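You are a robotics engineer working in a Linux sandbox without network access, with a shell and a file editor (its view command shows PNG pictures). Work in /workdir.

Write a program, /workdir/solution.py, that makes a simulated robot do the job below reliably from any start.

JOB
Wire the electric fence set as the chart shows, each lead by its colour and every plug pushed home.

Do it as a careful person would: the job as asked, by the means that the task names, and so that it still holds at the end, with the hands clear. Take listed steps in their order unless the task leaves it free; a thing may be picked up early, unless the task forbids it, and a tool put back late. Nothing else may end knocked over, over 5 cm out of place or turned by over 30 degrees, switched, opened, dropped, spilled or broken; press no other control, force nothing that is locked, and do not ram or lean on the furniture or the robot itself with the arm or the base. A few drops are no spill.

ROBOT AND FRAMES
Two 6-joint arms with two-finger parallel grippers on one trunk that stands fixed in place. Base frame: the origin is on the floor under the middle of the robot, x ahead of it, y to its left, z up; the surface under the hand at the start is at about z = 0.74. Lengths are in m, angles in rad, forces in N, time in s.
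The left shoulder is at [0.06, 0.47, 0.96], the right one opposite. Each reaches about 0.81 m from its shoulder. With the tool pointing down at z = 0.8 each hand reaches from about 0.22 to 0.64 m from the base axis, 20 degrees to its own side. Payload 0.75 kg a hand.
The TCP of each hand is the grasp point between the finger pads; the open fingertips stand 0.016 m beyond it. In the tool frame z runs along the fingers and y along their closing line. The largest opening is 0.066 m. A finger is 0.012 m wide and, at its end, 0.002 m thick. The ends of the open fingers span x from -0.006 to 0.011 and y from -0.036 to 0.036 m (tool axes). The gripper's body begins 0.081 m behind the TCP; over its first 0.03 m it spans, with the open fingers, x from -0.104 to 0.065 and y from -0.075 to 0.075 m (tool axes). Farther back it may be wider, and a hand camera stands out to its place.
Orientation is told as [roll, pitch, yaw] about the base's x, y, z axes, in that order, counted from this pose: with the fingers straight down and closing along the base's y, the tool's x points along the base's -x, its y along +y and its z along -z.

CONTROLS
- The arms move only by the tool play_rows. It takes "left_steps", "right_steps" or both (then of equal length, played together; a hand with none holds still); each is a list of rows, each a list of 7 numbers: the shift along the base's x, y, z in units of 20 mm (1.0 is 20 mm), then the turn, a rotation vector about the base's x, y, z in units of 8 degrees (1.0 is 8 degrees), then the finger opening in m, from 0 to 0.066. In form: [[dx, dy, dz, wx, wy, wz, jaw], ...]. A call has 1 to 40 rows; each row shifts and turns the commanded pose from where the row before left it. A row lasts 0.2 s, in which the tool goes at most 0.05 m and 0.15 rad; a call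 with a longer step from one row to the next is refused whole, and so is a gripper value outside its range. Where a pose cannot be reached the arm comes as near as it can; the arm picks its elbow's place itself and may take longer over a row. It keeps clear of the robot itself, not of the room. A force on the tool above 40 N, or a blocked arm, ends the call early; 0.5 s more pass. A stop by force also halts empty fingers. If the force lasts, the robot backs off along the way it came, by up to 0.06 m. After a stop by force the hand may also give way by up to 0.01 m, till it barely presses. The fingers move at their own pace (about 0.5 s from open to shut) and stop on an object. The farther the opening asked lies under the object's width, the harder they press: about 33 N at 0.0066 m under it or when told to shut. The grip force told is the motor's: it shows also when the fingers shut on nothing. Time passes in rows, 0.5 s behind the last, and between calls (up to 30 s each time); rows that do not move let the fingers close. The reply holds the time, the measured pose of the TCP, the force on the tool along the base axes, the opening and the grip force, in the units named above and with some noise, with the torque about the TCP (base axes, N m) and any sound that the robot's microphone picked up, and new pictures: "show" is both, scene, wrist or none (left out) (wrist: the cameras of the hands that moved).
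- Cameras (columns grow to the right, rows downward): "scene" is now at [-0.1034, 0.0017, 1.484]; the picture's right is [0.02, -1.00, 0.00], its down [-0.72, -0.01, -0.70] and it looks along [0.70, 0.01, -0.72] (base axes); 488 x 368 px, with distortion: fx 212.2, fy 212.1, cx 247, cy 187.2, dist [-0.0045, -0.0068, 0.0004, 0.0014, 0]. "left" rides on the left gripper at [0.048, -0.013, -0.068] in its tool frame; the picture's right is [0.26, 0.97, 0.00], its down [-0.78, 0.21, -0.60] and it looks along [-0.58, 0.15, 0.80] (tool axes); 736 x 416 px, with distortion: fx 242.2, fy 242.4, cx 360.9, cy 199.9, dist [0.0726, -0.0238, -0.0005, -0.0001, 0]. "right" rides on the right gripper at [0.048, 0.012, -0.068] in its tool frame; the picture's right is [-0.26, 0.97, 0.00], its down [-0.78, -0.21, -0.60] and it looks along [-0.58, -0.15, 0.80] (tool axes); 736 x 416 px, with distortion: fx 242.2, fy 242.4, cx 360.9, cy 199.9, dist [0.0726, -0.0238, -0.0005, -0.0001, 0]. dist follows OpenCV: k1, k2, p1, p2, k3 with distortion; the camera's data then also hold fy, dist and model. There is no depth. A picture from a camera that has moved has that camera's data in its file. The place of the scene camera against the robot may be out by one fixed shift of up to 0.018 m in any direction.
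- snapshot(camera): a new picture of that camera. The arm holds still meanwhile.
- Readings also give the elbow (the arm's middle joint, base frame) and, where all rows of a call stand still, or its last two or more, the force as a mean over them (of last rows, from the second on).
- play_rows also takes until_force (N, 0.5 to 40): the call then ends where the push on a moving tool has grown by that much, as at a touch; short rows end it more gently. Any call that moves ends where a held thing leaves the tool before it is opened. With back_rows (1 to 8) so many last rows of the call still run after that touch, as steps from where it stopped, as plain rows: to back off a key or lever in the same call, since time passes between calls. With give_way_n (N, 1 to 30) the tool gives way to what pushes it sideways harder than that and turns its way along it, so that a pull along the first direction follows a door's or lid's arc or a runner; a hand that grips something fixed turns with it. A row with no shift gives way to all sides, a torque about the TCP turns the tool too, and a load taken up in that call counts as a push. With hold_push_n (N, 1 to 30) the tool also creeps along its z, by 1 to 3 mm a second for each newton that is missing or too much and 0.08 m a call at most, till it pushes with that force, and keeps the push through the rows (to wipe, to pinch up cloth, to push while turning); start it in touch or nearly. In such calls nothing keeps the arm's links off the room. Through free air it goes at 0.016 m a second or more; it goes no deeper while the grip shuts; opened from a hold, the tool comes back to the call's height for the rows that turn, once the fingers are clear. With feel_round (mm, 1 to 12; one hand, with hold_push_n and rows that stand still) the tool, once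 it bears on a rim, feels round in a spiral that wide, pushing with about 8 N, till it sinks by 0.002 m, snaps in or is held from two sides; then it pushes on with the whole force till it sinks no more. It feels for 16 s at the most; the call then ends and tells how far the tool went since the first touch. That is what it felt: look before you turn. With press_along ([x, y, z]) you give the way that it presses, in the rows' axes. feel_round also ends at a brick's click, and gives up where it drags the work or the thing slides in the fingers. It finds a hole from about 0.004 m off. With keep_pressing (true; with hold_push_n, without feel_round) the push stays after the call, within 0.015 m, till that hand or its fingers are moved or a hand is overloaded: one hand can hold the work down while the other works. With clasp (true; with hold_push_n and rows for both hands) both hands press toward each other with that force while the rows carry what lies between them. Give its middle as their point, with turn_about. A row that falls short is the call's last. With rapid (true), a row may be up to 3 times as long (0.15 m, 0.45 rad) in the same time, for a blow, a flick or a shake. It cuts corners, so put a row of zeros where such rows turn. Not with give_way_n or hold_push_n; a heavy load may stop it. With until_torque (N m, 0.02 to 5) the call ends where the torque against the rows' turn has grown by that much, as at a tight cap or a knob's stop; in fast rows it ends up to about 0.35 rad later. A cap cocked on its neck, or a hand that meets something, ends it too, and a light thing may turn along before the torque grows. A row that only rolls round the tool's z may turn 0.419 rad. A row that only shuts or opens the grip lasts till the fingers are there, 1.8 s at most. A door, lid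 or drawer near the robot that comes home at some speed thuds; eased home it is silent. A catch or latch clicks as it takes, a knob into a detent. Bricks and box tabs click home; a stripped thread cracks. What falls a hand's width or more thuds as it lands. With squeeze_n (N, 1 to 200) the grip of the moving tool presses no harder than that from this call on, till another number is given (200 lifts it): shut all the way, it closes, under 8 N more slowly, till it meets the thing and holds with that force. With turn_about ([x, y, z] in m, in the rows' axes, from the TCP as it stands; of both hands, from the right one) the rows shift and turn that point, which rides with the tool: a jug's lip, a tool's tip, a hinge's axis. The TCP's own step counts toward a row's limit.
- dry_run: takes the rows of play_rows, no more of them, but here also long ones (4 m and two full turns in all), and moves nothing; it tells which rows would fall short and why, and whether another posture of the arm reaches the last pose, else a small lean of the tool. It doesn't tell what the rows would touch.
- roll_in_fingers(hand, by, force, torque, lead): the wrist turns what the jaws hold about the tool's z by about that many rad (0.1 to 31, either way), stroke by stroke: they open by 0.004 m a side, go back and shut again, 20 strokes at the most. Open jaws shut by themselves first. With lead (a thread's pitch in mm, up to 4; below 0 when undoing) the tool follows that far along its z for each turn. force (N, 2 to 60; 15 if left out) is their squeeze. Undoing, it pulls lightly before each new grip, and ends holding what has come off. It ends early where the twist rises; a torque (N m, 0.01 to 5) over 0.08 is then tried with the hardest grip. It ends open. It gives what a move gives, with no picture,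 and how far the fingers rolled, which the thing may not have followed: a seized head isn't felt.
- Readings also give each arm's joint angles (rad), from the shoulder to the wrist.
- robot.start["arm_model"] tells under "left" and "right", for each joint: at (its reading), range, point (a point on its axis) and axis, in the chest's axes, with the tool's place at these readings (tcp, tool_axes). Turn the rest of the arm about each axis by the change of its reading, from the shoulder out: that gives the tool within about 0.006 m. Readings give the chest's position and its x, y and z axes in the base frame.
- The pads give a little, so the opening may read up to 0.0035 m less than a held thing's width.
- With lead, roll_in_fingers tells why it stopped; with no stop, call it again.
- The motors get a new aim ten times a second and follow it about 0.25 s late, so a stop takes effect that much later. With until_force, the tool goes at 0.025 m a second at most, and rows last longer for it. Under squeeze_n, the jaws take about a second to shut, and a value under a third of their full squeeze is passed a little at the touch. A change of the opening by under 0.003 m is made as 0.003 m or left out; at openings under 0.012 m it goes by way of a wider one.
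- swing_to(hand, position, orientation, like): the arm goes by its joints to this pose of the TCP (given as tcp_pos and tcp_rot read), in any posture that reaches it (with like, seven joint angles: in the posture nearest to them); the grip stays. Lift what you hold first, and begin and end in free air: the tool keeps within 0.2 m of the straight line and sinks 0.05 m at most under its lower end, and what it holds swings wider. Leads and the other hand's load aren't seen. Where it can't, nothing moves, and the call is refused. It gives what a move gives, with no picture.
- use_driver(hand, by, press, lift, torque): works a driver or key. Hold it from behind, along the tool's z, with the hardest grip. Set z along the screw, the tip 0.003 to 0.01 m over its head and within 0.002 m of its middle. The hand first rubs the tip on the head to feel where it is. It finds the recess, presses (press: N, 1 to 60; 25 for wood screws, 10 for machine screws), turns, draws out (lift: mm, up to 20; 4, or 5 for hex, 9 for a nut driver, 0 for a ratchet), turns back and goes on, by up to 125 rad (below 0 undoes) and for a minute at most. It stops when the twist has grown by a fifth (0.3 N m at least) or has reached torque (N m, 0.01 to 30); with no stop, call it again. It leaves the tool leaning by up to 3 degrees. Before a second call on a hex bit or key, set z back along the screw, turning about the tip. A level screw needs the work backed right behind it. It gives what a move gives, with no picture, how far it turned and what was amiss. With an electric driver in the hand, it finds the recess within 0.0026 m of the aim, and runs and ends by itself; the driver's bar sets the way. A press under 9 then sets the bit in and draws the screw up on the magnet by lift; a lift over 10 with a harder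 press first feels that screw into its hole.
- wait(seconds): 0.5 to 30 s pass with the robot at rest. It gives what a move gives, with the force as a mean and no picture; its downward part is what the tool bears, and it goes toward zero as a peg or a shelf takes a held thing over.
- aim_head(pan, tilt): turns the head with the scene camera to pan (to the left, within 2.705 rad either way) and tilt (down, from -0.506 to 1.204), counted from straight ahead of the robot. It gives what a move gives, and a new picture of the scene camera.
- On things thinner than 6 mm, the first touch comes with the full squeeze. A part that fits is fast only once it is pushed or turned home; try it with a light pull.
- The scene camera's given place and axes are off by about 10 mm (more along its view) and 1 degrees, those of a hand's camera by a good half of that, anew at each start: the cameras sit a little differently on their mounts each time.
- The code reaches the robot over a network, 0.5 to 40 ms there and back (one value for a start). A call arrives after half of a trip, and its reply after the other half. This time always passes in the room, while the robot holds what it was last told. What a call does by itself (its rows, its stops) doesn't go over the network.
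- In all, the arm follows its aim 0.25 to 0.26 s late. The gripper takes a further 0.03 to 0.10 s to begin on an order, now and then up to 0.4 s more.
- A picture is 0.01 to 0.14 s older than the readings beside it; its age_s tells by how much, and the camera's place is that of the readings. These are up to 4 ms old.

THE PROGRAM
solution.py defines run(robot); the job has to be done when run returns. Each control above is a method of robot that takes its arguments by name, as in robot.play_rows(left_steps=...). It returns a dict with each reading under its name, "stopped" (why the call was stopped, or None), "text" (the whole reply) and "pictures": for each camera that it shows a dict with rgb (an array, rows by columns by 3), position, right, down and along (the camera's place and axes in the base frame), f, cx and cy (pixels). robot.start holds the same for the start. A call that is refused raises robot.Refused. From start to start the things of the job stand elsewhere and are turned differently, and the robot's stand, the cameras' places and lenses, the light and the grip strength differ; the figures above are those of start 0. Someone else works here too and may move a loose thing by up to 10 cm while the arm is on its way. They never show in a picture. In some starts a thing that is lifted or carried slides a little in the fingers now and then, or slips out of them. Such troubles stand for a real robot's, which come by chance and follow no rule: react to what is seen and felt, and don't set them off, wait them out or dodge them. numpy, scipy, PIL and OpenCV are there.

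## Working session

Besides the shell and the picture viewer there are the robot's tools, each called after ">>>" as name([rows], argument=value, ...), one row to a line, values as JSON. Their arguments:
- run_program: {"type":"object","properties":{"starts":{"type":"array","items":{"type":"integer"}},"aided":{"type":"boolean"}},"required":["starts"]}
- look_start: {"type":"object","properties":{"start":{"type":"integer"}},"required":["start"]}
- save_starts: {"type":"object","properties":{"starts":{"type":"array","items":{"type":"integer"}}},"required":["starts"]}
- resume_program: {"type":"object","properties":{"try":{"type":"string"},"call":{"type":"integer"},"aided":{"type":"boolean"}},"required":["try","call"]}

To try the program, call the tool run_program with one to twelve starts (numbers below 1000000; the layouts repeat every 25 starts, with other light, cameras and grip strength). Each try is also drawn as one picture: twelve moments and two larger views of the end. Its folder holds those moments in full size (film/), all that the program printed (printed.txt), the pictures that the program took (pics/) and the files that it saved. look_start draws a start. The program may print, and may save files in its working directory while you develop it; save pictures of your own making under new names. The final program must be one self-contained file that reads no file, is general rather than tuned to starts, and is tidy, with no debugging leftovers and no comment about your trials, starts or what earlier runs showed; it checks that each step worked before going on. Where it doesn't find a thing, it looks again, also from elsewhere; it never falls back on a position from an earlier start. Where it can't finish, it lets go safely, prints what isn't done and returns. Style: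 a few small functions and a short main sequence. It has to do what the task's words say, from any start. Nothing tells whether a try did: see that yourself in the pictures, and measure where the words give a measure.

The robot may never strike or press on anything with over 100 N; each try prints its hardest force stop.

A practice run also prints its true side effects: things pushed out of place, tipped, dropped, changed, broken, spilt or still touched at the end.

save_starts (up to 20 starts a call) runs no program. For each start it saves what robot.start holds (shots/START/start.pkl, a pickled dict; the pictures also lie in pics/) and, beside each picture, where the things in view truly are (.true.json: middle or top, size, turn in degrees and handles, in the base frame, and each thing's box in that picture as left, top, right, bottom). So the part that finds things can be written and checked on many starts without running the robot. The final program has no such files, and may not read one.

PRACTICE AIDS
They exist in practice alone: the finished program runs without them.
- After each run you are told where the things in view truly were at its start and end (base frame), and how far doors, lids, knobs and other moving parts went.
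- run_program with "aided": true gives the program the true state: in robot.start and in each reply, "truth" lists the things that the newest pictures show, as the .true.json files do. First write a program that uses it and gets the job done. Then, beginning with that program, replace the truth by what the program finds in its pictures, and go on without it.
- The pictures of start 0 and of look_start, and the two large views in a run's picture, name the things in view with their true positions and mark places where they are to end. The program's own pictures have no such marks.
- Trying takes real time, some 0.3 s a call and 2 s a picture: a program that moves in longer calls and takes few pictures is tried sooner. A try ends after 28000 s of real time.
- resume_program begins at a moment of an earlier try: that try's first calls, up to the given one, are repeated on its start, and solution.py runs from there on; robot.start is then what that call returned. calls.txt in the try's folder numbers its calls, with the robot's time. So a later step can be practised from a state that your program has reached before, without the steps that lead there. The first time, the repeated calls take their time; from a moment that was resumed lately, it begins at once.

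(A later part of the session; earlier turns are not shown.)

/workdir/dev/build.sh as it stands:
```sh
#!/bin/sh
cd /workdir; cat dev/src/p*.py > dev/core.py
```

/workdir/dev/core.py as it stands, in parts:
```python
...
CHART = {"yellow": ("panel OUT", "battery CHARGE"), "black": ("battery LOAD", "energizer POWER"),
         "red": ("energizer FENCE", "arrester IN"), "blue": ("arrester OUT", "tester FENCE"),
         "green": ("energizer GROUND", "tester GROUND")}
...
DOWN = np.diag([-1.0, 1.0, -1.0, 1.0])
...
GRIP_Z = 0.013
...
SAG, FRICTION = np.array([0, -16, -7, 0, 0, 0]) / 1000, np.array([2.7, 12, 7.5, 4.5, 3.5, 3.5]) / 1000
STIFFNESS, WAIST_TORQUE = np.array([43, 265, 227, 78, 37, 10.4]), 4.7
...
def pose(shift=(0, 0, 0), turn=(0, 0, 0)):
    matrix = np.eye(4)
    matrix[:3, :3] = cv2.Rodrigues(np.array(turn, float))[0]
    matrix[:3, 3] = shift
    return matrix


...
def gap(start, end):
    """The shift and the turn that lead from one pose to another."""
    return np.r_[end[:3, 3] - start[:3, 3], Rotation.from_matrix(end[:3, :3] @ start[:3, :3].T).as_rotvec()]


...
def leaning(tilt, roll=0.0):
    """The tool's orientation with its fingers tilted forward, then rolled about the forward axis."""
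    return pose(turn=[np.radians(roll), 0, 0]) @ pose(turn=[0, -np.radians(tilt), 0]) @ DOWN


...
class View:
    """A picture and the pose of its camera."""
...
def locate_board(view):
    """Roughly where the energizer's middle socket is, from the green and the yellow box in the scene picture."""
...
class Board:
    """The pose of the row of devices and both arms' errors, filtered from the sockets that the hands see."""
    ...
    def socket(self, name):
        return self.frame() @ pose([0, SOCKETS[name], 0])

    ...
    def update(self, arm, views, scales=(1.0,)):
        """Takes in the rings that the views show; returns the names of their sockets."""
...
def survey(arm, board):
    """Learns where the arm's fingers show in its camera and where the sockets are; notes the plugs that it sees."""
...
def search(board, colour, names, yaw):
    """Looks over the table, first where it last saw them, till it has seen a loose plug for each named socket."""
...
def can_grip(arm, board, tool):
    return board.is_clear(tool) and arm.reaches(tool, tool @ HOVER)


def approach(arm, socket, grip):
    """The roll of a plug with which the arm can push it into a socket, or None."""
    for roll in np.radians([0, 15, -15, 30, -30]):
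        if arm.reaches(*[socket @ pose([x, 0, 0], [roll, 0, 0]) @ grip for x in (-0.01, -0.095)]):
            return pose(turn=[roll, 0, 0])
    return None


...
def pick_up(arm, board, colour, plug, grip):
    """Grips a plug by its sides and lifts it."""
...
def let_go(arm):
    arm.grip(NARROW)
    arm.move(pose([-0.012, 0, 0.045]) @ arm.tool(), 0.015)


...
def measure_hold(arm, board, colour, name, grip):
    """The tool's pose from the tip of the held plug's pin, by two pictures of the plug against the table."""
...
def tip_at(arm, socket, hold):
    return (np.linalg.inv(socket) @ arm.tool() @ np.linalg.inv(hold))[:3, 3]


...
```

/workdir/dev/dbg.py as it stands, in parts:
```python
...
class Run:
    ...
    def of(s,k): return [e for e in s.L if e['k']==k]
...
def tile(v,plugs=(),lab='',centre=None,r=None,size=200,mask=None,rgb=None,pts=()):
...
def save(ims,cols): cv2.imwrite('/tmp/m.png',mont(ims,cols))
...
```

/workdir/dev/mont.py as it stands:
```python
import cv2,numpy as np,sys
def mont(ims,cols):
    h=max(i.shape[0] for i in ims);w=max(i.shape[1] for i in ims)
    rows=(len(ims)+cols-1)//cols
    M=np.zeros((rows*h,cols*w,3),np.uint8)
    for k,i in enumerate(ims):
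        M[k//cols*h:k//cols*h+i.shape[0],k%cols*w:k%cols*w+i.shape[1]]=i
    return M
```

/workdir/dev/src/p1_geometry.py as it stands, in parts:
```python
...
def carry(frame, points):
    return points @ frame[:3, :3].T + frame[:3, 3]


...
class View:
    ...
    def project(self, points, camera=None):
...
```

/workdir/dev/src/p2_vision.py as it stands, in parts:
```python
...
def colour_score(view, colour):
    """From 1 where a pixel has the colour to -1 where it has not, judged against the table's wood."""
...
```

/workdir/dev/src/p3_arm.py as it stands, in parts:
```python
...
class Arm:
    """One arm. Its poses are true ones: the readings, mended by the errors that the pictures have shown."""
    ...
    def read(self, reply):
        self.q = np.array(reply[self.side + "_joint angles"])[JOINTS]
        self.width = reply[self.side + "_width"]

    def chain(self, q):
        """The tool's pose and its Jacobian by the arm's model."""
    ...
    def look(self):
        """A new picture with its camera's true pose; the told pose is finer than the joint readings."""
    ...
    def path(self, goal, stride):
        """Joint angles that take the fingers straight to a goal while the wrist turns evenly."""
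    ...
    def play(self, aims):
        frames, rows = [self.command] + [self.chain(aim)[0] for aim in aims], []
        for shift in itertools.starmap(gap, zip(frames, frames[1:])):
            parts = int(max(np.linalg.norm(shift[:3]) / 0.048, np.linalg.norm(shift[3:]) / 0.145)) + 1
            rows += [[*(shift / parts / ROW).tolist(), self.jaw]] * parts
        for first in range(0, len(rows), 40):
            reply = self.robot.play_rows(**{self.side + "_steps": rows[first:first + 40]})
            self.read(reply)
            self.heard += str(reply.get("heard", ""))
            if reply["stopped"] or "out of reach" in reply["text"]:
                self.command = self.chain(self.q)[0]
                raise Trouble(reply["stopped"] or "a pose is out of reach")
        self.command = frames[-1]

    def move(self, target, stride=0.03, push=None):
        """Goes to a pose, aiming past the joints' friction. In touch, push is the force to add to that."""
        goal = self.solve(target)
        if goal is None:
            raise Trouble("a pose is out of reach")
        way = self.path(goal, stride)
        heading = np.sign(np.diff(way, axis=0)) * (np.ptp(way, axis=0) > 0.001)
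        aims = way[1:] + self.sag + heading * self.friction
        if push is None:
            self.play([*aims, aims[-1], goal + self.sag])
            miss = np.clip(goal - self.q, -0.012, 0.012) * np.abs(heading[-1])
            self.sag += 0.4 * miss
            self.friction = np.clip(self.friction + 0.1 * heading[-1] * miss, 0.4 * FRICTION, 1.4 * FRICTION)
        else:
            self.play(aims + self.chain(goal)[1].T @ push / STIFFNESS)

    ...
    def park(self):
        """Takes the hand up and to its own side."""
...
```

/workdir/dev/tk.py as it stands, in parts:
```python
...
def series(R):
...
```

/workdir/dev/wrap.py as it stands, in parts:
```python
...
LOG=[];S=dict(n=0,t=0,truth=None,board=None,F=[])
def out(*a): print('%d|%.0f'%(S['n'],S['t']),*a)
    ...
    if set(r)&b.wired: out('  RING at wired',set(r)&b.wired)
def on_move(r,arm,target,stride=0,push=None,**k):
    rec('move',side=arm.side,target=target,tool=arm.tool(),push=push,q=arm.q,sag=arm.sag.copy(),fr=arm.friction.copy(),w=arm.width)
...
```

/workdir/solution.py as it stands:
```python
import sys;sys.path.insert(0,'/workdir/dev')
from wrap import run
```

```bash
cd /workdir/dev; python3 - <<'E'
from tk import *
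R=Run('17_start3');S={d['n']:d for d in series(R)};M={e['n']:e for e in R.of('move')};P={e['n']:e for e in R.of('press')}
for n in list(range(370,390))+list(range(428,442)):
    if n not in S: continue
    d=S[n];p=P.get(n)
    print(n,'lag',(d['lag']*1e3).round().astype(int),'tau',d['tau'].round(1),'F',d['W'][:3].round().astype(int),'' if not p else (p['force'],(p['tip']*1e3).round(1).tolist()),'STOP' if d['stop'] else '')
print(S[430]['text'][-420:])
print(M[388]['sag']*1e3,M[388]['fr']*1e3,S[388]['q'])
E
```

```text
370 lag [  0 -27  -7   2   5  -1] tau [-1.1 -0.1  2.   0.1  1.3 -0. ] F [ 5  7 -1]  
372 lag [ -1 -21 -11   3  -1  -2] tau [ 0.5 -0.7 -2.  -0.2 -1.   0. ] F [-4 -5  0]  
373 lag [  0 -21  -7  -1   7   1] tau [-0.4 -0.5  0.3 -0.   0.4 -0. ] F [ 1  2 -2]  
374 lag [  2 -18 -11  -9   5  11] tau [ 1.  -1.1 -2.3 -0.2 -1.1  0. ] F [-4 -6  0]  
375 lag [ -6  -5 -24   0   6  -2] tau [ 1.1 -0.7 -3.6 -0.4 -2.2  0.1] F [ -9 -10   2]  
376 lag [-22  -8 -15 -14  -6   4] tau [-0.2 -0.2 -4.2 -0.8 -2.7 -0. ] F [-14 -11   4] (2, [0.2, 1.6, -3.4]) 
377 lag [-38  -8 -17 -24  -9   5] tau [-2.1 -0.2 -5.1 -1.1 -3.   0. ] F [-19 -12   5] (4, [0.4, 3.0, -4.4]) 
378 lag [  1 -23 -10   1   7  -3] tau [-1.1 -0.1  2.3  0.1  1.5 -0. ] F [ 6  8 -2]  
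379 lag [  0 -21 -11  -4   2   4] tau [ 0.8 -0.7 -1.6 -0.1 -0.9  0. ] F [-3 -4  0]  
380 lag [ -3  -3 -25  -1  12   2] tau [ 0.5 -0.3 -2.9 -0.3 -1.8  0. ] F [-8 -8  2]  
381 lag [-18  -5 -20  -5   1  -1] tau [-0.1 -0.1 -3.3 -0.7 -2.1 -0. ] F [-11  -9   4] (2, [3.8, -0.6, -0.9]) 
382 lag [-39  -5 -25  -6   0  -5] tau [-1.5 -0.9 -4.5 -0.9 -2.5  0.1] F [-15  -9   3] (4, [4.4, 0.5, -1.1]) 
383 lag [-50  -7 -24 -15  -1   9] tau [-3.2 -1.2 -4.2 -1.2 -1.9  0.1] F [-16  -6   2] (6, [7.3, -0.4, -1.4]) 
384 lag [-72  -9 -26 -21  -8   0] tau [-4.5 -0.8 -4.7 -1.8 -2.4 -0.1] F [-20  -6   4] (8, [8.4, -0.5, -2.3]) 
385 lag [-74  -6 -30 -18 -12  -8] tau [-3.4  0.1 -5.6 -1.7 -3.3 -0.1] F [-24 -12   7] (8, [8.8, -0.5, -2.4]) 
386 lag [-90  -6 -31 -22 -13   0] tau [-5.2 -0.5 -6.1 -1.9 -3.4  0.1] F [-26 -10   6] (10, [9.9, -0.4, -1.8]) 
387 lag [-102   -9  -32  -29   -3    3] tau [-6.2 -1.1 -4.7 -2.2 -2.1 -0.1] F [-21  -3   3] (12, [13.1, -0.6, -2.1]) 
388 lag [  3 -10  -5 -13  -8   5] tau [ 0.8  1.  -3.6 -0.4 -2.9 -0.1] F [-14 -13   6] (0, [13.6, -0.6, -2.2]) 
389 lag [  0 -21  -4 -10  -3  12] tau [ 0.2 -0.7 -2.  -0.3 -1.1  0. ] F [-5 -5  0]  
428 lag [-92  -1 -36 -21  -4  -4] tau [-5.7 -0.2 -5.2 -1.4 -3.5  0. ] F [-25 -14   6] (8, [9.8, -0.6, -0.9]) 
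429 lag [-115   -3  -40  -22   -6  -10] tau [-7.6 -0.3 -5.1 -2.  -3.3 -0.1] F [-27 -11   6] (10, [9.8, -1.1, -1.5]) 
430 lag [0 0 0 0 0 0] tau [ 0.4  0.7 -0.2 -0.  -0.3 -0.1] F [-2 -3  2]  STOP
431 lag [  1 -20  -5 -10   0   1] tau [-1.1 -1.5  2.2 -0.2  2.1 -0.1] F [10 13 -6] (0, [9.8, -0.4, -1.3]) 
432 lag [  0 -17 -11  -4   4   0] tau [-1.1 -3.1 -0.8 -0.2  0.3  0.1] F [ 2  5 -6]  
433 lag [  4  -4 -12   1   1  -2] tau [ 0.5 -1.6 -1.7 -0.2 -1.  -0. ] F [-2 -3 -1]  
434 lag [  6 -16 -11  -5  -6  -2] tau [-0.3 -2.2 -2.1 -0.4 -0.9 -0. ] F [-3 -3 -2]  
435 lag [-91   3 -40 -13   3 -17] tau [-5.6 -4.5 -8.1 -1.8 -4.4  0.1] F [-27 -16   0] (8, [15.4, -0.1, 9.4]) 
436 lag [-106    1  -35  -32   -6   -1] tau [-6.4 -4.6 -8.7 -2.3 -4.8 -0.1] F [-30 -17   1] (10, [17.7, -0.9, 9.6]) 
437 lag [  4  -8   0 -13 -17  10] tau [ 1.3 -4.1 -6.8 -0.4 -4.2  0.1] F [-16 -19  -1] (0, [17.9, -0.6, 9.3]) 
438 lag [  0 -16   2  -5   0   5] tau [-1.  -1.5  0.4 -0.2  0.8  0. ] F [ 4  7 -4]  
439 lag [  2 -16  10  -5   1   3] tau [-1.2  0.2  2.2 -0.1  1.8 -0. ] F [ 7 10 -1]  
440 lag [  1 -11  23  -6 -14   7] tau [-0.6  0.5  2.1  0.1  1.5  0. ] F [5 7 1]  
2509, 1.079]
right joints allow a turn about the tool's z of: [1.92, -4.189]
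chest position: [-0.0, -0.0001, 0.9599]
chest axes: [[1.0, 0.0, 0.0001], [0.0, 1.0, 0.0001], [-0.0001, -0.0001, 1.0]]
head pan, tilt: [0.0, 0.85]
stops so far: 6, the hardest at 40 N
stopped in row 2 (right hand): the force on the tool passed its limit at 40 N (the readings are from after the stop); the commanded pose is now the measured one
[  0.4 -21.2 -10.   -2.6   3.9   2.4] [ 2.1 16.1  7.7  2.4  1.5  1.4] [ 0.8  0.8  1.3 -0.6  0.8  1.1]
```

```bash
cd /workdir/dev; sed -n '/^86|/,/^775|/p' ../runs/017_start13/log.txt | grep -v "\*" | cut -c1-150 | head -42; python3 - <<'E'
from dbg import *
R=Run('17_start13')
P=R.of('press');M={e['n']:e for e in R.of('move')}
for n in (140,250,640): 
    e=min(P,key=lambda e:abs(e['n']-n));print(e['n'],M[e['n']]['q'].round(2).tolist(),np.degrees(gap(np.eye(4),e['socket'])[3:]))
E
```

```text
86|161 yellow (-175 113 -74)
95|182   picked l (-175 113 -74) tilt 30 w 0.012
111|205    panel OUT held [-3.9 -0.1 14.3] 30.5 touch 4.8 [0.1 -6.3]
121|216    MISS 2:-3.5 4:-3.4 6:-3.1 8:-3.5 [-1.5 -7.3][-2.2 -12.2]
130|226    MISS 2:-3.2 4:-3.2 6:-2.3 8:-2.3 [-1.4 -3.2][-2.2 -7.2]
140|236    MISS 2:-0.4 4:0.8 6:0.6 8:1.1 [-0.8 -5.0][-0.4 -6.7]
158|259    panel OUT held [-0.5 0.7 12.8] 26.9 touch 0.0 [-1.7 -5.5]
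201|306    push False 2:2.5 4:3.2 6:3.7 8:4.1 8:3.4 10:4.5 12:5.3 0:5.8 8:10.0 10:11.6 0:11.9 8:13.8 10:13.8 12:14.6 0:15.3 8:15.6 0:16.1 -2:15.1 -4:1
yellow lead: the plug would not go home
208|319 yellow (-84 356 46)
216|333   picked l (-84 356 46) tilt 30 w 0.012
232|354    panel OUT held [12.1 1.3 14.2] 27.5 touch 3.1 [-0.9 -1.5]
239|362    MISS 2:-0.2 4:-0.2 6:-0.1 8:0.1 [-0.7 -3.6][-1.0 -5.1]
247|371    MISS 2:-0.1 4:-0.3 6:0.5 8:0.2 [-1.2 -2.5][-1.4 -3.0]
254|379    MISS 2:0.2 4:-0.2 6:-0.2 8:0.4 [-1.1 -2.4][-0.7 -3.2]
270|399    panel OUT held [12.3 0.8 13.9] 26.9 touch 2.6 [-0.1 -2.5]
277|406    MISS 2:0.7 4:0.9 6:0.8 8:0.2 [-1.0 -2.1][-0.8 -3.4]
285|415    MISS 2:0.2 4:0.7 6:0.8 8:0.7 [0.2 -2.9][-0.3 -4.0]
293|424    MISS 2:-0.1 4:0.9 6:0.5 8:0.6 [-0.7 -2.8][0.1 -3.3]
yellow lead: the pin did not find the socket
301|442 yellow (-91 371 37)
316|469   picked l (-91 371 37) tilt 30 w 0.012
333|495    panel OUT held [-15.2 -1.9 9.8] 33.0 touch 10.1 [0.9 2.4]
340|503    MISS 2:0.2 4:0.1 6:0.4 8:0.6 [-0.7 -3.9][-1.9 -8.7]
347|511    MISS 2:0.5 4:0.5 6:0.4 8:0.7 [-0.5 -3.4][-1.3 -6.7]
354|519    MISS 2:0.3 4:0.6 6:0.9 8:0.8 [-0.3 -5.0][-0.7 -9.6]
370|546    panel OUT held [-15.2 -1.9 9.7] 33.1 touch 10.6 [-0.7 3.8]
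381|558    MISS 2:-0.5 4:0.2 6:-0.2 8:0.5 [-0.5 -3.6][-0.7 -5.3]
388|566    MISS 2:0.5 4:0.5 6:-0.0 8:0.5 [-0.6 -2.9][-1.2 -7.1]
398|577    MISS 2:0.2 4:0.6 6:0.3 8:0.9 [-1.3 -4.7][-2.2 -8.9]
yellow lead: the pin did not find the socket
406|597 yellow (-74 378 16)
414|614   picked l (-74 378 16) tilt 30 w 0.012
429|638    panel OUT held [-13.1 -1.7 9.2] 33.7 touch 10.1 [0.8 0.1]
471|683    push False 2:3.6 4:3.4 6:3.3 8:3.5 8:3.6 10:3.3 12:3.9 14:5.0 16:5.6 0:4.9 8:5.4 10:5.1 12:6.4 14:5.9 16:7.0 0:6.5 8:16.6 10:17.3 0:16.7 8:
yellow lead: the plug would not go home
476|693 yellow (-46 382 7)
484|709   picked l (-46 382 7) tilt 30 w 0.012
499|732    panel OUT held [-12.6 -1.2 10.7] 33.5 touch 11.8 [0.6 1.7]
510|745    MISS 2:0.5 4:1.1 6:1.0 8:0.8 [-1.2 -5.6][-3.0 -9.1]
517|753    MISS 2:0.5 4:0.4 6:0.7 8:1.3 [-1.3 -3.7][-2.5 -8.5]
525|762    MISS 2:0.4 4:0.7 6:0.7 8:0.5 [-0.3 -2.9][-0.8 -7.1]
140 [0.24, 0.44, 2.02, -0.65, 0.2, 0.9] [0.  0.  0.4]
251 [0.23, 0.47, 1.92, -0.36, 0.3, 0.58] [0.  0.  0.4]
642 [0.26, 0.41, 2.08, -1.0, 0.16, 1.24] [0.  0.  0.4]
```

```bash
cd /workdir/dev; python3 - <<'E'
from dbg import *
ims=[]
for r,ns in (('17_start13',(100,221,321,419,489,790)),('17_start3',(631,156)),('17_start0',(66,453)),('17_start20',(110,)),('17_start7',(135,))):
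    R=Run(r);H=R.of('held')
    for n in ns:
        e=min(H,key=lambda e:abs(e['n']-n));v=R.V[e['view']];c=v.project(carry(e['tool'],np.array([.008,0,.008])))
        ims.append(tile(v,[e['tool']@np.linalg.inv(e['grip'])],'%s %d %s'%(r[8:],v.n,(e['grip'][:3,3]*1e3).round()),c,62,size=240))
        sc=np.minimum(*[colour_score(R.V[k],e['colour']) for k in e['views']])*(R.sv[v.side]['shadow']<0)
        ims.append(tile(v,[e['tool']@np.linalg.inv(e['grip'])],'',c,62,size=240,rgb=np.dstack([((sc+1)*127).astype('u1')]*3)))
save(ims,6)
E
```

```text
(no output)
```

View /tmp/m.png

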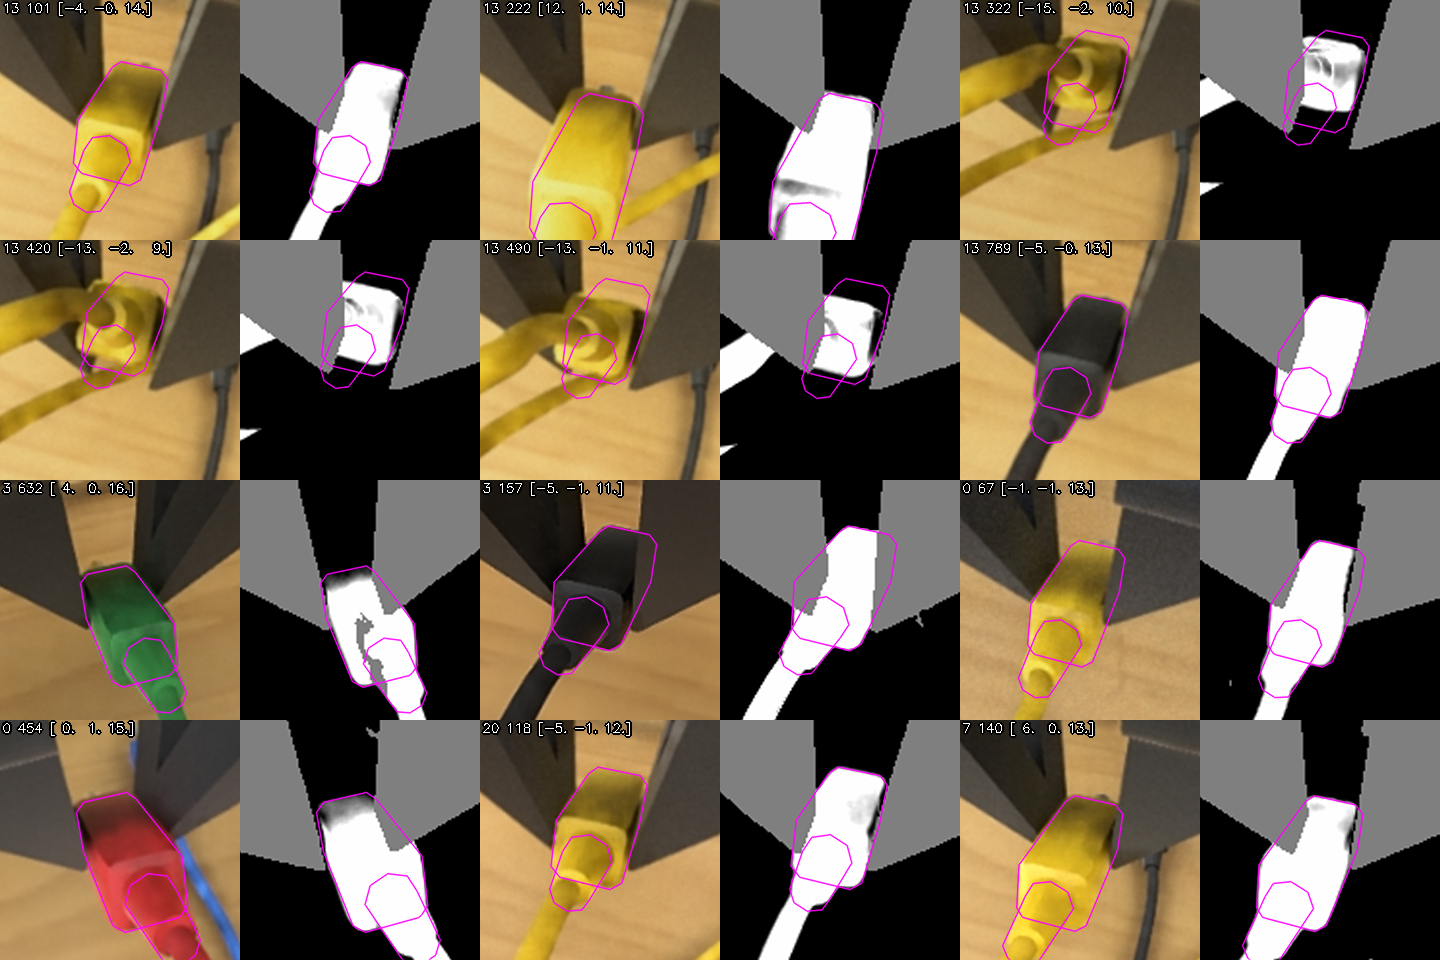

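```bash
cd /workdir/dev; python3 - <<'E'
from tk import *
for s in (3,7,13,18):
    R=Run('17_start%d'%s);S=series(R);M={e['n']:e for e in R.of('move')}
    sag={side:np.median([d['lag'] for d in S if not d['dirty'] and d['s']==side and d['n'] in M and M[d['n']]['push'] is None and abs(d['q'][4])>.25],0) for side in ('left','right')}
    print(s,{k:(v*1e3).round().astype(int).tolist() for k,v in sag.items()})
    for i,d in enumerate(S):
        if not d['stop']: continue
        F=[]
        for x in S[i+1:]:
            if x['s']!=d['s'] or x['stop'] or x['dirty']!=d['dirty']: break
            if x['n'] in M and M[x['n']]['push'] is None: F.append(x['J']@(sag[d['s']]-x['lag']))
        if len(F)>=4: print('  ',d['n'],d['s'][0],len(F),'offset',(np.median(F,0)*1e3).round().astype(int),'sagJ',(d['J']@sag[d['s']]*1e3).round().astype(int),'F',d['W'][:3].round(),d['text'].split('\n')[-1][28:60])
E
```

```text
3 {'left': [3, -19, -6, -3, -1, 4], 'right': [0, -21, -8, -1, 1, 1]}
   135 l 24 offset [  4  -3   9  -7 -26  -4] sagJ [  5  -2  11  -2 -25  -2] F [-1.  0.  6.] : the force on the tool passed i
   215 l 65 offset [  3  -4   9 -11 -20  -3] sagJ [  4  -4  12 -14 -22  -2] F [-2.  2.  4.] : the force on the tool passed i
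   430 r 57 offset [  4   4  17  28 -19   3] sagJ [  3   4  17  22 -18  -1] F [-2. -3.  2.] ): the force on the tool passed 
   609 r 21 offset [  3  -4   9  -7 -10   7] sagJ [  4   2  11  15 -24  -1] F [ 4.  4. -9.] d): the force on the tool passed
   669 r 30 offset [  5   2  11  15 -25  -3] sagJ [  6   2  13  10 -26  -1] F [-3. -0.  6.] ): the force on the tool passed 
7 {'left': [-1, -17, -6, -2, 0, 1], 'right': [0, -20, -7, -2, -1, 0]}
   192 l 25 offset [  5   1  10  -1 -26   6] sagJ [  5   0  10  -1 -23   0] F [-1. -1.  4.] : the force on the tool passed i
   272 l 25 offset [  4  -1   8  -4 -22   5] sagJ [  6   0  10  -2 -23   0] F [-1.  0.  2.] : the force on the tool passed i
   325 l 142 offset [  3   1   6  -1 -14  10] sagJ [  5   0  10  -2 -23   0] F [-4. -1.  5.] : the force on the tool passed i
   599 l 5 offset [  3  -1  10 -13 -12   5] sagJ [  3  -3  13 -17 -16   1] F [ 2. -2.  1.] : the force on the tool passed i
   724 r 39 offset [ 1 -1  9  4 -4 -8] sagJ [  3   3  13  20 -20   0] F [ 5.  8. -8.] d): the force on the tool passed
   931 r 28 offset [  4   2  10  12 -20   0] sagJ [  5   3  12  13 -25   2] F [-1. -0.  0.] ): the held thing left the tool;
13 {'left': [0, -16, -6, -1, -3, 1], 'right': [0, -17, -6, -2, -2, 1]}
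   193 l 120 offset [  4  -1   8  -4 -21  -1] sagJ [  5  -2  10  -6 -25  -1] F [-3.  0.  4.] : the force on the tool passed i
   463 l 337 offset [  5  -1   7  -2 -20  -2] sagJ [  5  -2  10  -7 -23  -2] F [-1. -0.  1.] : the force on the tool passed i
   1235 r 8 offset [  4   3  12  25 -12   0] sagJ [  3   3  13  19 -18   0] F [-11. -13.   1.] ): the force on the tool passed 
   1552 r 12 offset [  4   4   7  18 -17  10] sagJ [  4   4  13  19 -18   0] F [-7. -6.  8.] ): the force on the tool passed 
   1572 r 35 offset [  4   3  12  10 -20   0] sagJ [  3   2  10  16 -20   0] F [ 1. -0. -3.] d): the force on the tool passed
   1778 r 5 offset [  5   1   9   3 -26   2] sagJ [  5   1  10   6 -25   1] F [-7. -0.  6.] ): the force on the tool passed 
18 {'left': [1, -19, -3, -3, -4, 3], 'right': [-1, -16, -4, -2, -2, 1]}
   189 l 99 offset [ 4 -1  5 -8 -8 -3] sagJ [  4  -2   8 -11 -21  -3] F [-4. -1.  6.] : the force on the tool passed i
   436 r 30 offset [  3   1   8   6 -16   3] sagJ [  3   3   9  17 -14   1] F [1. 1. 1.] ): the force on the tool passed 
   499 r 62 offset [-2  5  8  5 -7 13] sagJ [  3   3   9  17 -14   0] F [ 4. -0. -9.] ): the force on the tool passed 
```

```bash
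cd /workdir/dev
python3 - <<'E'
p='src/p3_arm.py';s=open(p).read()
s=s.replace("self.command = self.chain(self.q)[0]","self.command = self.chain(self.q + SAG)[0]")
s=s.replace("def move(self, target, stride=0.03, push=None):","def move(self, target, stride=0.03, push=None, slack=0.001):").replace("(np.ptp(way, axis=0) > 0.001)","(np.ptp(way, axis=0) > slack)")
open(p,'w').write(s)
E
sh build.sh; cat > exp1.py <<'E'
import sys;sys.path.insert(0,'/workdir/dev')
import wrap,core
from wrap import out,mm,rec
from core import *
import core as C
def prs(arm,socket,hold,force,lat=None,slack=.001,lead=0):
    x, y, _ = socket[:3, 3] - arm.pivots[0]
    push = force * socket[:3, 0]
    waist = x * push[1] - y * push[0]
    push[1] += (np.clip(waist, -WAIST_TORQUE, WAIST_TORQUE) - waist) / x
    t=tip_at(arm,socket,hold);t[0]+=lead
    if lat is not None: t[1:]=lat
    target = socket @ pose(t) @ hold
    arm.move(target, 0.002, np.r_[push, np.cross(carry(socket, np.array([0.003, 0, 0])) - target[:3, 3], push)],slack)
    return tip_at(arm,socket,hold)
def line(arm,spot,hold,to):
    for deep in (-0.013, -0.009, -0.007, -0.006, -0.005, -0.004):
        arm.move(spot @ pose([deep, 0, 0]) @ hold, 0.015)
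        if deep > -0.01 and np.linalg.norm(tip_at(arm, spot, hold)[1:]) < 0.0009: break
    arm.move(spot @ pose([to, 0, 0]) @ hold, 0.003, np.zeros(6))
def f(t): return '%.1f(%.1f,%.1f)'%tuple(t*1e3)
def F(arm): r=wrap.LOG[[i for i,e in enumerate(wrap.LOG) if e['k']=='call'][-1]]['r'];return '%.0f'%np.linalg.norm(r[arm.side+'_wrist_force'])
def trials(board,colour,names,side):
    arm=board.arms[side];plugs=C.search(board,colour,CHART[colour],0)
    for plug in sorted(plugs,key=lambda p:-arm.sign*p[1,3]):
        grip=pose([-.003,0,GRIP_Z])@leaning(30)
        if can_grip(arm,board,plug@grip): break
    C.pick_up(arm,board,colour,plug,grip)
    for name in names:
        roll=approach(arm,board.socket(name),grip)
        if roll is None: continue
        hold=C.measure_hold(arm,board,colour,name,grip)
        for sd in (0.03, -0.03):
            arm.move(board.socket(name) @ pose([-0.018, sd, 0.045]) @ roll @ hold);board.update(arm, [arm.look()])
        S=board.socket(name)@roll;spot=S@pose([0,0,-.0065]);line(arm,spot,hold,.002);T=[tip_at(arm,spot,hold)]
        for force in (2,3,4,4): T.append(prs(arm,spot,hold,force,(0,0),.004))
        out(wrap.S['held'],'touch',*map(f,T));deep=T[-1][0]
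        sight = [-0.02, 0, 0] - (hold @ arm.mount)[:3, 3];hold=pose(np.r_[deep, 0.8 * deep * sight[1:] / sight[0]]) @ hold
        for y0,z0 in [(0,0),(0,2),(0,-2),(1.5,0),(-1.5,0),(3,0),(-3,0)]:
            line(arm,S@pose([0,y0/1e3,z0/1e3]),hold,.0005);T=[tip_at(arm,S,hold)]
            for force,z,sl in [(3,0,.004),(5,0,.004),(5,1,.001),(5,2,.001),(5,3,.001),(5,1,.001),(5,0,.001),(5,-1,.001),(5,-2,.001),(5,-3,.001)]:
                T.append(prs(arm,S,hold,force,(y0/1e3,(z0+z)/1e3),sl))
                if T[-1][0]>.003: break
            out('  ',(y0,z0),'IN' if T[-1][0]>.003 else '--',*map(f,T))
    line(arm,S,hold,.0005);arm.heard='';L=[]
    for force,z,sl in [(3,0,.004),(5,0,.004),(5,1,.001),(5,2,.001),(5,3,.001),(5,1,.001),(5,0,.001),(5,-1,.001),(5,-2,.001),(5,-3,.001)]:
        t=prs(arm,S,hold,force,(0,z/1e3),sl)
        if t[0]>.003: break
    lat=t[1:]
    try:
        for force in range(4,26,2):
            L.append('%d:%s F%s'%(force,f(prs(arm,S,hold,force,lat,.004)),F(arm)))
            if 'snap' in arm.heard: break
    except Trouble: pass
    out('  push','snap' in arm.heard,*L);prs(arm,S,hold,0);let_go(arm)
def main(robot):
    arms = [Arm(robot, "left"), Arm(robot, "right")]
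    for arm in arms: arm.park()
    board = Board(arms, locate_board(View(robot.aim_head(pan=0.0, tilt=0.85)["pictures"]["scene"])))
    for arm in arms[::-1]: C.survey(arm, board)
    trials(board,'yellow',['energizer POWER','panel OUT'],0)
    trials(board,'red',['energizer FENCE'],1)
def run(robot): wrap.run(robot,main)
E
printf "import sys;sys.path.insert(0,'/workdir/dev')\nfrom exp1 import run\n" > ../solution.py
```

```text
(no output)
```

>>> run_program(starts=[13,0])

```text
start 13: the program ran to its end; ended at 138 s after 65 calls; force stops 0; side effects: fe yellow lead a is still touched; picture: runs/018_start13/film.png
truly, at the start (base frame, m): yellow lead middle [0.314, 0.092, 0.742]; yellow plug middle [0.414, 0.108, 0.746], turned -109.0 degrees; yellow plug middle [0.384, 0.018, 0.746], turned -109.0 degrees; black lead middle [0.4, 0.289, 0.743]; black plug middle [0.487, 0.342, 0.746], turned -86.0 degrees; black plug middle [0.493, 0.248, 0.746], turned -86.0 degrees; red lead middle [0.355, -0.125, 0.744]; red plug middle [0.444, -0.071, 0.746], turned -86.0 degrees; red plug middle [0.451, -0.165, 0.746], turned -86.0 degrees; blue lead middle [0.381, -0.055, 0.743]; blue plug middle [0.477, -0.016, 0.746], turned -95.0 degrees; blue plug middle [0.47, -0.11, 0.746], turned -95.0 degrees; green lead middle [0.378, -0.143, 0.744]; green plug middle [0.464, 0.031, 0.746], turned -84.0 degrees; green plug middle [0.5, -0.338, 0.746], turned -84.0 degrees
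truly, at the end (base frame, m): yellow lead middle [0.397, 0.087, 0.759]; yellow plug middle [0.526, 0.07, 0.784], turned -90.0 degrees; yellow plug middle [0.392, 0.004, 0.749], turned -128.0 degrees; black lead middle [0.4, 0.289, 0.743]; black plug middle [0.487, 0.342, 0.746], turned -86.0 degrees; black plug middle [0.493, 0.248, 0.746], turned -86.0 degrees; red lead middle [0.355, -0.125, 0.744]; red plug middle [0.444, -0.071, 0.746], turned -86.0 degrees; red plug middle [0.451, -0.165, 0.746], turned -86.0 degrees; blue lead middle [0.381, -0.055, 0.743]; blue plug middle [0.477, -0.016, 0.746], turned -95.0 degrees; blue plug middle [0.47, -0.11, 0.746], turned -95.0 degrees; green lead middle [0.379, -0.142, 0.745]; green plug middle [0.464, 0.031, 0.746], turned -87.0 degrees; green plug middle [0.5, -0.338, 0.746], turned -84.0 degrees; tall standard middle [0.525, -0.821, 0.826], turned -90.0 degrees
wired 0

start 0: the program ran to its end; ended at 164 s after 77 calls; force stops 0; side effects: fe yellow lead a is still touched; picture: runs/018_start0/film.png
truly, at the start (base frame, m): yellow lead middle [0.248, -0.026, 0.745]; yellow plug middle [0.332, 0.027, 0.746], turned -87.0 degrees; yellow plug middle [0.344, -0.064, 0.746], turned -85.0 degrees; black lead middle [0.233, 0.152, 0.743]; black plug middle [0.304, 0.226, 0.746], turned -71.0 degrees; black plug middle [0.334, 0.137, 0.746], turned -71.0 degrees; red lead middle [0.339, -0.25, 0.744]; red plug middle [0.37, -0.141, 0.747], turned -40.0 degrees; red plug middle [0.447, -0.241, 0.746], turned -57.0 degrees; blue lead middle [0.341, -0.155, 0.743]; blue plug middle [0.434, -0.108, 0.746], turned -90.0 degrees; blue plug middle [0.434, -0.202, 0.746], turned -90.0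 degrees; green lead middle [0.253, -0.107, 0.742]; green plug middle [0.426, 0.057, 0.746], turned -97.0 degrees; green plug middle [0.375, -0.311, 0.746], turned -98.0 degrees
truly, at the end (base frame, m): yellow lead middle [0.355, -0.012, 0.76]; yellow plug middle [0.476, -0.03, 0.781], turned -90.0 degrees; yellow plug middle [0.366, -0.096, 0.749], turned -133.0 degrees; black lead middle [0.233, 0.152, 0.743]; black plug middle [0.304, 0.226, 0.746], turned -71.0 degrees; black plug middle [0.334, 0.137, 0.746], turned -71.0 degrees; red lead middle [0.339, -0.25, 0.744]; red plug middle [0.37, -0.141, 0.747], turned -40.0 degrees; red plug middle [0.447, -0.241, 0.746], turned -57.0 degrees; blue lead middle [0.341, -0.155, 0.742]; blue plug middle [0.434, -0.108, 0.746], turned -90.0 degrees; blue plug middle [0.434, -0.202, 0.746], turned -90.0 degrees; green lead middle [0.253, -0.107, 0.742]; green plug middle [0.426, 0.057, 0.746], turned -97.0 degrees; green plug middle [0.375, -0.311, 0.746], turned -98.0 degrees
wired 0
```

```bash
cd /workdir; for s in 13 0; do cat runs/018_start$s/log.txt | cut -d' ' -f2- | cut -c1-215; done
```

```text
survey right [554.0 11.7 0.6] mount [-3.8 -1.9 -0.1] err [-12 -4 -4 34 -37 66]
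survey left [549.6 14.7 7.6] mount [2.8 0.7 -0.0] err [-5 -4 -1 -9 9 -21]
yellow (-134 99 -16) (-166 11 -19)
  picked l (-134 99 -16) tilt 30 w 0.012
(most recent call last):
 File "/workdir/dev/wrap.py", line 59, in run
   try: (main or core.run)(Proxy(robot))
        ~~~~~~~~~~~~~~~~~~^^^^^^^^^^^^^^
 File "/workdir/dev/exp1.py", line 61, in main
   trials(board,'yellow',['energizer POWER','panel OUT'],0)
   ~~~~~~^^^^^^^^^^^^^^^^^^^^^^^^^^^^^^^^^^^^^^^^^^^^^^^^^^
 File "/workdir/dev/exp1.py", line 36, in trials
   for force in (2,3,4,4): T.append(prs(arm,spot,hold,force,(0,0),.004))
                                    ~~~^^^^^^^^^^^^^^^^^^^^^^^^^^^^^^^^
 File "/workdir/dev/exp1.py", line 14, in prs
   arm.move(target, 0.002, np.r_[push, np.cross(carry(socket, np.array([0.003, 0, 0])) - target[:3, 3], push)],slack)
   ~~~~~~~~^^^^^^^^^^^^^^^^^^^^^^^^^^^^^^^^^^^^^^^^^^^^^^^^^^^^^^^^^^^^^^^^^^^^^^^^^^^^^^^^^^^^^^^^^^^^^^^^^^^^^^^^^^
 File "/workdir/dev/wrap.py", line 26, in g
   if after: after(r,*a,**k)
             ~~~~~^^^^^^^^^^
on_move() takes from 3 to 5 positional arguments but 6 were given
real 183 s
survey right [503.6 -91.3 -2.1] mount [-6.5 1.1 -0.7] err [19 4 1 -58 -56 -70]
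survey left [496.1 -83.5 11.9] mount [0.7 -3.4 -8.9] err [-3 -5 -0 -29 47 -4]
yellow (-156 25 6) (-168 116 4)
  picked l (-168 116 4) tilt 30 w 0.0118
(most recent call last):
 File "/workdir/dev/wrap.py", line 59, in run
   try: (main or core.run)(Proxy(robot))
        ~~~~~~~~~~~~~~~~~~^^^^^^^^^^^^^^
 File "/workdir/dev/exp1.py", line 61, in main
   trials(board,'yellow',['energizer POWER','panel OUT'],0)
   ~~~~~~^^^^^^^^^^^^^^^^^^^^^^^^^^^^^^^^^^^^^^^^^^^^^^^^^^
 File "/workdir/dev/exp1.py", line 36, in trials
   for force in (2,3,4,4): T.append(prs(arm,spot,hold,force,(0,0),.004))
                                    ~~~^^^^^^^^^^^^^^^^^^^^^^^^^^^^^^^^
 File "/workdir/dev/exp1.py", line 14, in prs
   arm.move(target, 0.002, np.r_[push, np.cross(carry(socket, np.array([0.003, 0, 0])) - target[:3, 3], push)],slack)
   ~~~~~~~~^^^^^^^^^^^^^^^^^^^^^^^^^^^^^^^^^^^^^^^^^^^^^^^^^^^^^^^^^^^^^^^^^^^^^^^^^^^^^^^^^^^^^^^^^^^^^^^^^^^^^^^^^^
 File "/workdir/dev/wrap.py", line 26, in g
   if after: after(r,*a,**k)
             ~~~~~^^^^^^^^^^
on_move() takes from 3 to 5 positional arguments but 6 were given
real 201 s
```

```bash
cd /workdir/dev; sed -i 's/def on_move(r,arm,target,stride=0,push=None,\*\*k)/def on_move(r,arm,target,stride=0,push=None,*a,**k)/' wrap.py; grep -n "def on_move" wrap.py
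```

```text
34:def on_move(r,arm,target,stride=0,push=None,*a,**k):
```

>>> run_program(starts=[13,0])

```text
start 13: the program ran to its end; ended at 488 s after 399 calls; force stops 2, the hardest at 40 N; side effects: none; picture: runs/019_start13/film.png
truly, at the start (base frame, m): yellow lead middle [0.314, 0.092, 0.742]; yellow plug middle [0.414, 0.108, 0.746], turned -109.0 degrees; yellow plug middle [0.384, 0.018, 0.746], turned -109.0 degrees; black lead middle [0.4, 0.289, 0.743]; black plug middle [0.487, 0.342, 0.746], turned -86.0 degrees; black plug middle [0.493, 0.248, 0.746], turned -86.0 degrees; red lead middle [0.355, -0.125, 0.744]; red plug middle [0.444, -0.071, 0.746], turned -86.0 degrees; red plug middle [0.451, -0.165, 0.746], turned -86.0 degrees; blue lead middle [0.381, -0.055, 0.743]; blue plug middle [0.477, -0.016, 0.746], turned -95.0 degrees; blue plug middle [0.47, -0.11, 0.746], turned -95.0 degrees; green lead middle [0.378, -0.143, 0.744]; green plug middle [0.464, 0.031, 0.746], turned -84.0 degrees; green plug middle [0.5, -0.338, 0.746], turned -84.0 degrees
truly, at the end (base frame, m): yellow lead middle [0.422, 0.302, 0.758]; yellow plug middle [0.534, 0.38, 0.793], turned -90.0 degrees; yellow plug middle [0.416, 0.157, 0.747], turned -163.0 degrees; black lead middle [0.4, 0.289, 0.743]; black plug middle [0.487, 0.342, 0.746], turned -86.0 degrees; black plug middle [0.493, 0.248, 0.746], turned -86.0 degrees; red lead middle [0.416, -0.029, 0.785]; red plug middle [0.453, -0.06, 0.746], turned -160.0 degrees; red plug middle [0.533, -0.05, 0.793], turned -90.0 degrees; blue lead middle [0.381, -0.055, 0.743]; blue plug middle [0.477, -0.016, 0.746], turned -94.0 degrees; blue plug middle [0.47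, -0.11, 0.746], turned -95.0 degrees; green lead middle [0.401, -0.054, 0.745]; green plug middle [0.471, 0.208, 0.746], turned -60.0 degrees; green plug middle [0.498, -0.335, 0.746], turned -122.0 degrees
wired 0

start 0: the program ran to its end; ended at 495 s after 379 calls; force stops 1, the hardest at 40 N; side effects: none; picture: runs/019_start0/film.png
truly, at the start (base frame, m): yellow lead middle [0.248, -0.026, 0.745]; yellow plug middle [0.332, 0.027, 0.746], turned -87.0 degrees; yellow plug middle [0.344, -0.064, 0.746], turned -85.0 degrees; black lead middle [0.233, 0.152, 0.743]; black plug middle [0.304, 0.226, 0.746], turned -71.0 degrees; black plug middle [0.334, 0.137, 0.746], turned -71.0 degrees; red lead middle [0.339, -0.25, 0.744]; red plug middle [0.37, -0.141, 0.747], turned -40.0 degrees; red plug middle [0.447, -0.241, 0.746], turned -57.0 degrees; blue lead middle [0.341, -0.155, 0.743]; blue plug middle [0.434, -0.108, 0.746], turned -90.0 degrees; blue plug middle [0.434, -0.202, 0.746], turned -90.0 degrees; green lead middle [0.253, -0.107, 0.742]; green plug middle [0.426, 0.057, 0.746], turned -97.0 degrees; green plug middle [0.375, -0.311, 0.746], turned -98.0 degrees
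truly, at the end (base frame, m): yellow lead middle [0.356, 0.254, 0.767]; yellow plug middle [0.485, 0.28, 0.793], turned -90.0 degrees; yellow plug middle [0.358, 0.138, 0.747], turned -149.0 degrees; black lead middle [0.233, 0.155, 0.743]; black plug middle [0.304, 0.226, 0.746], turned -71.0 degrees; black plug middle [0.326, 0.155, 0.746], turned -59.0 degrees; red lead middle [0.363, -0.173, 0.759]; red plug middle [0.481, -0.15, 0.791], turned -91.0 degrees; red plug middle [0.412, -0.26, 0.746], turned -118.0 degrees; blue lead middle [0.341, -0.155, 0.743]; blue plug middle [0.434, -0.108, 0.746], turned -90.0 degrees; blue plug middle [0.434, -0.202, 0.746], turned -90.0 degrees; green lead middle [0.254, -0.106, 0.742]; green plug middle [0.425, 0.057, 0.746], turned -103.0 degrees; green plug middle [0.375, -0.311, 0.746], turned -98.0 degrees; scrap tray middle [0.475, 0.8, 0.755], turned -90.0 degrees
wired 0
```

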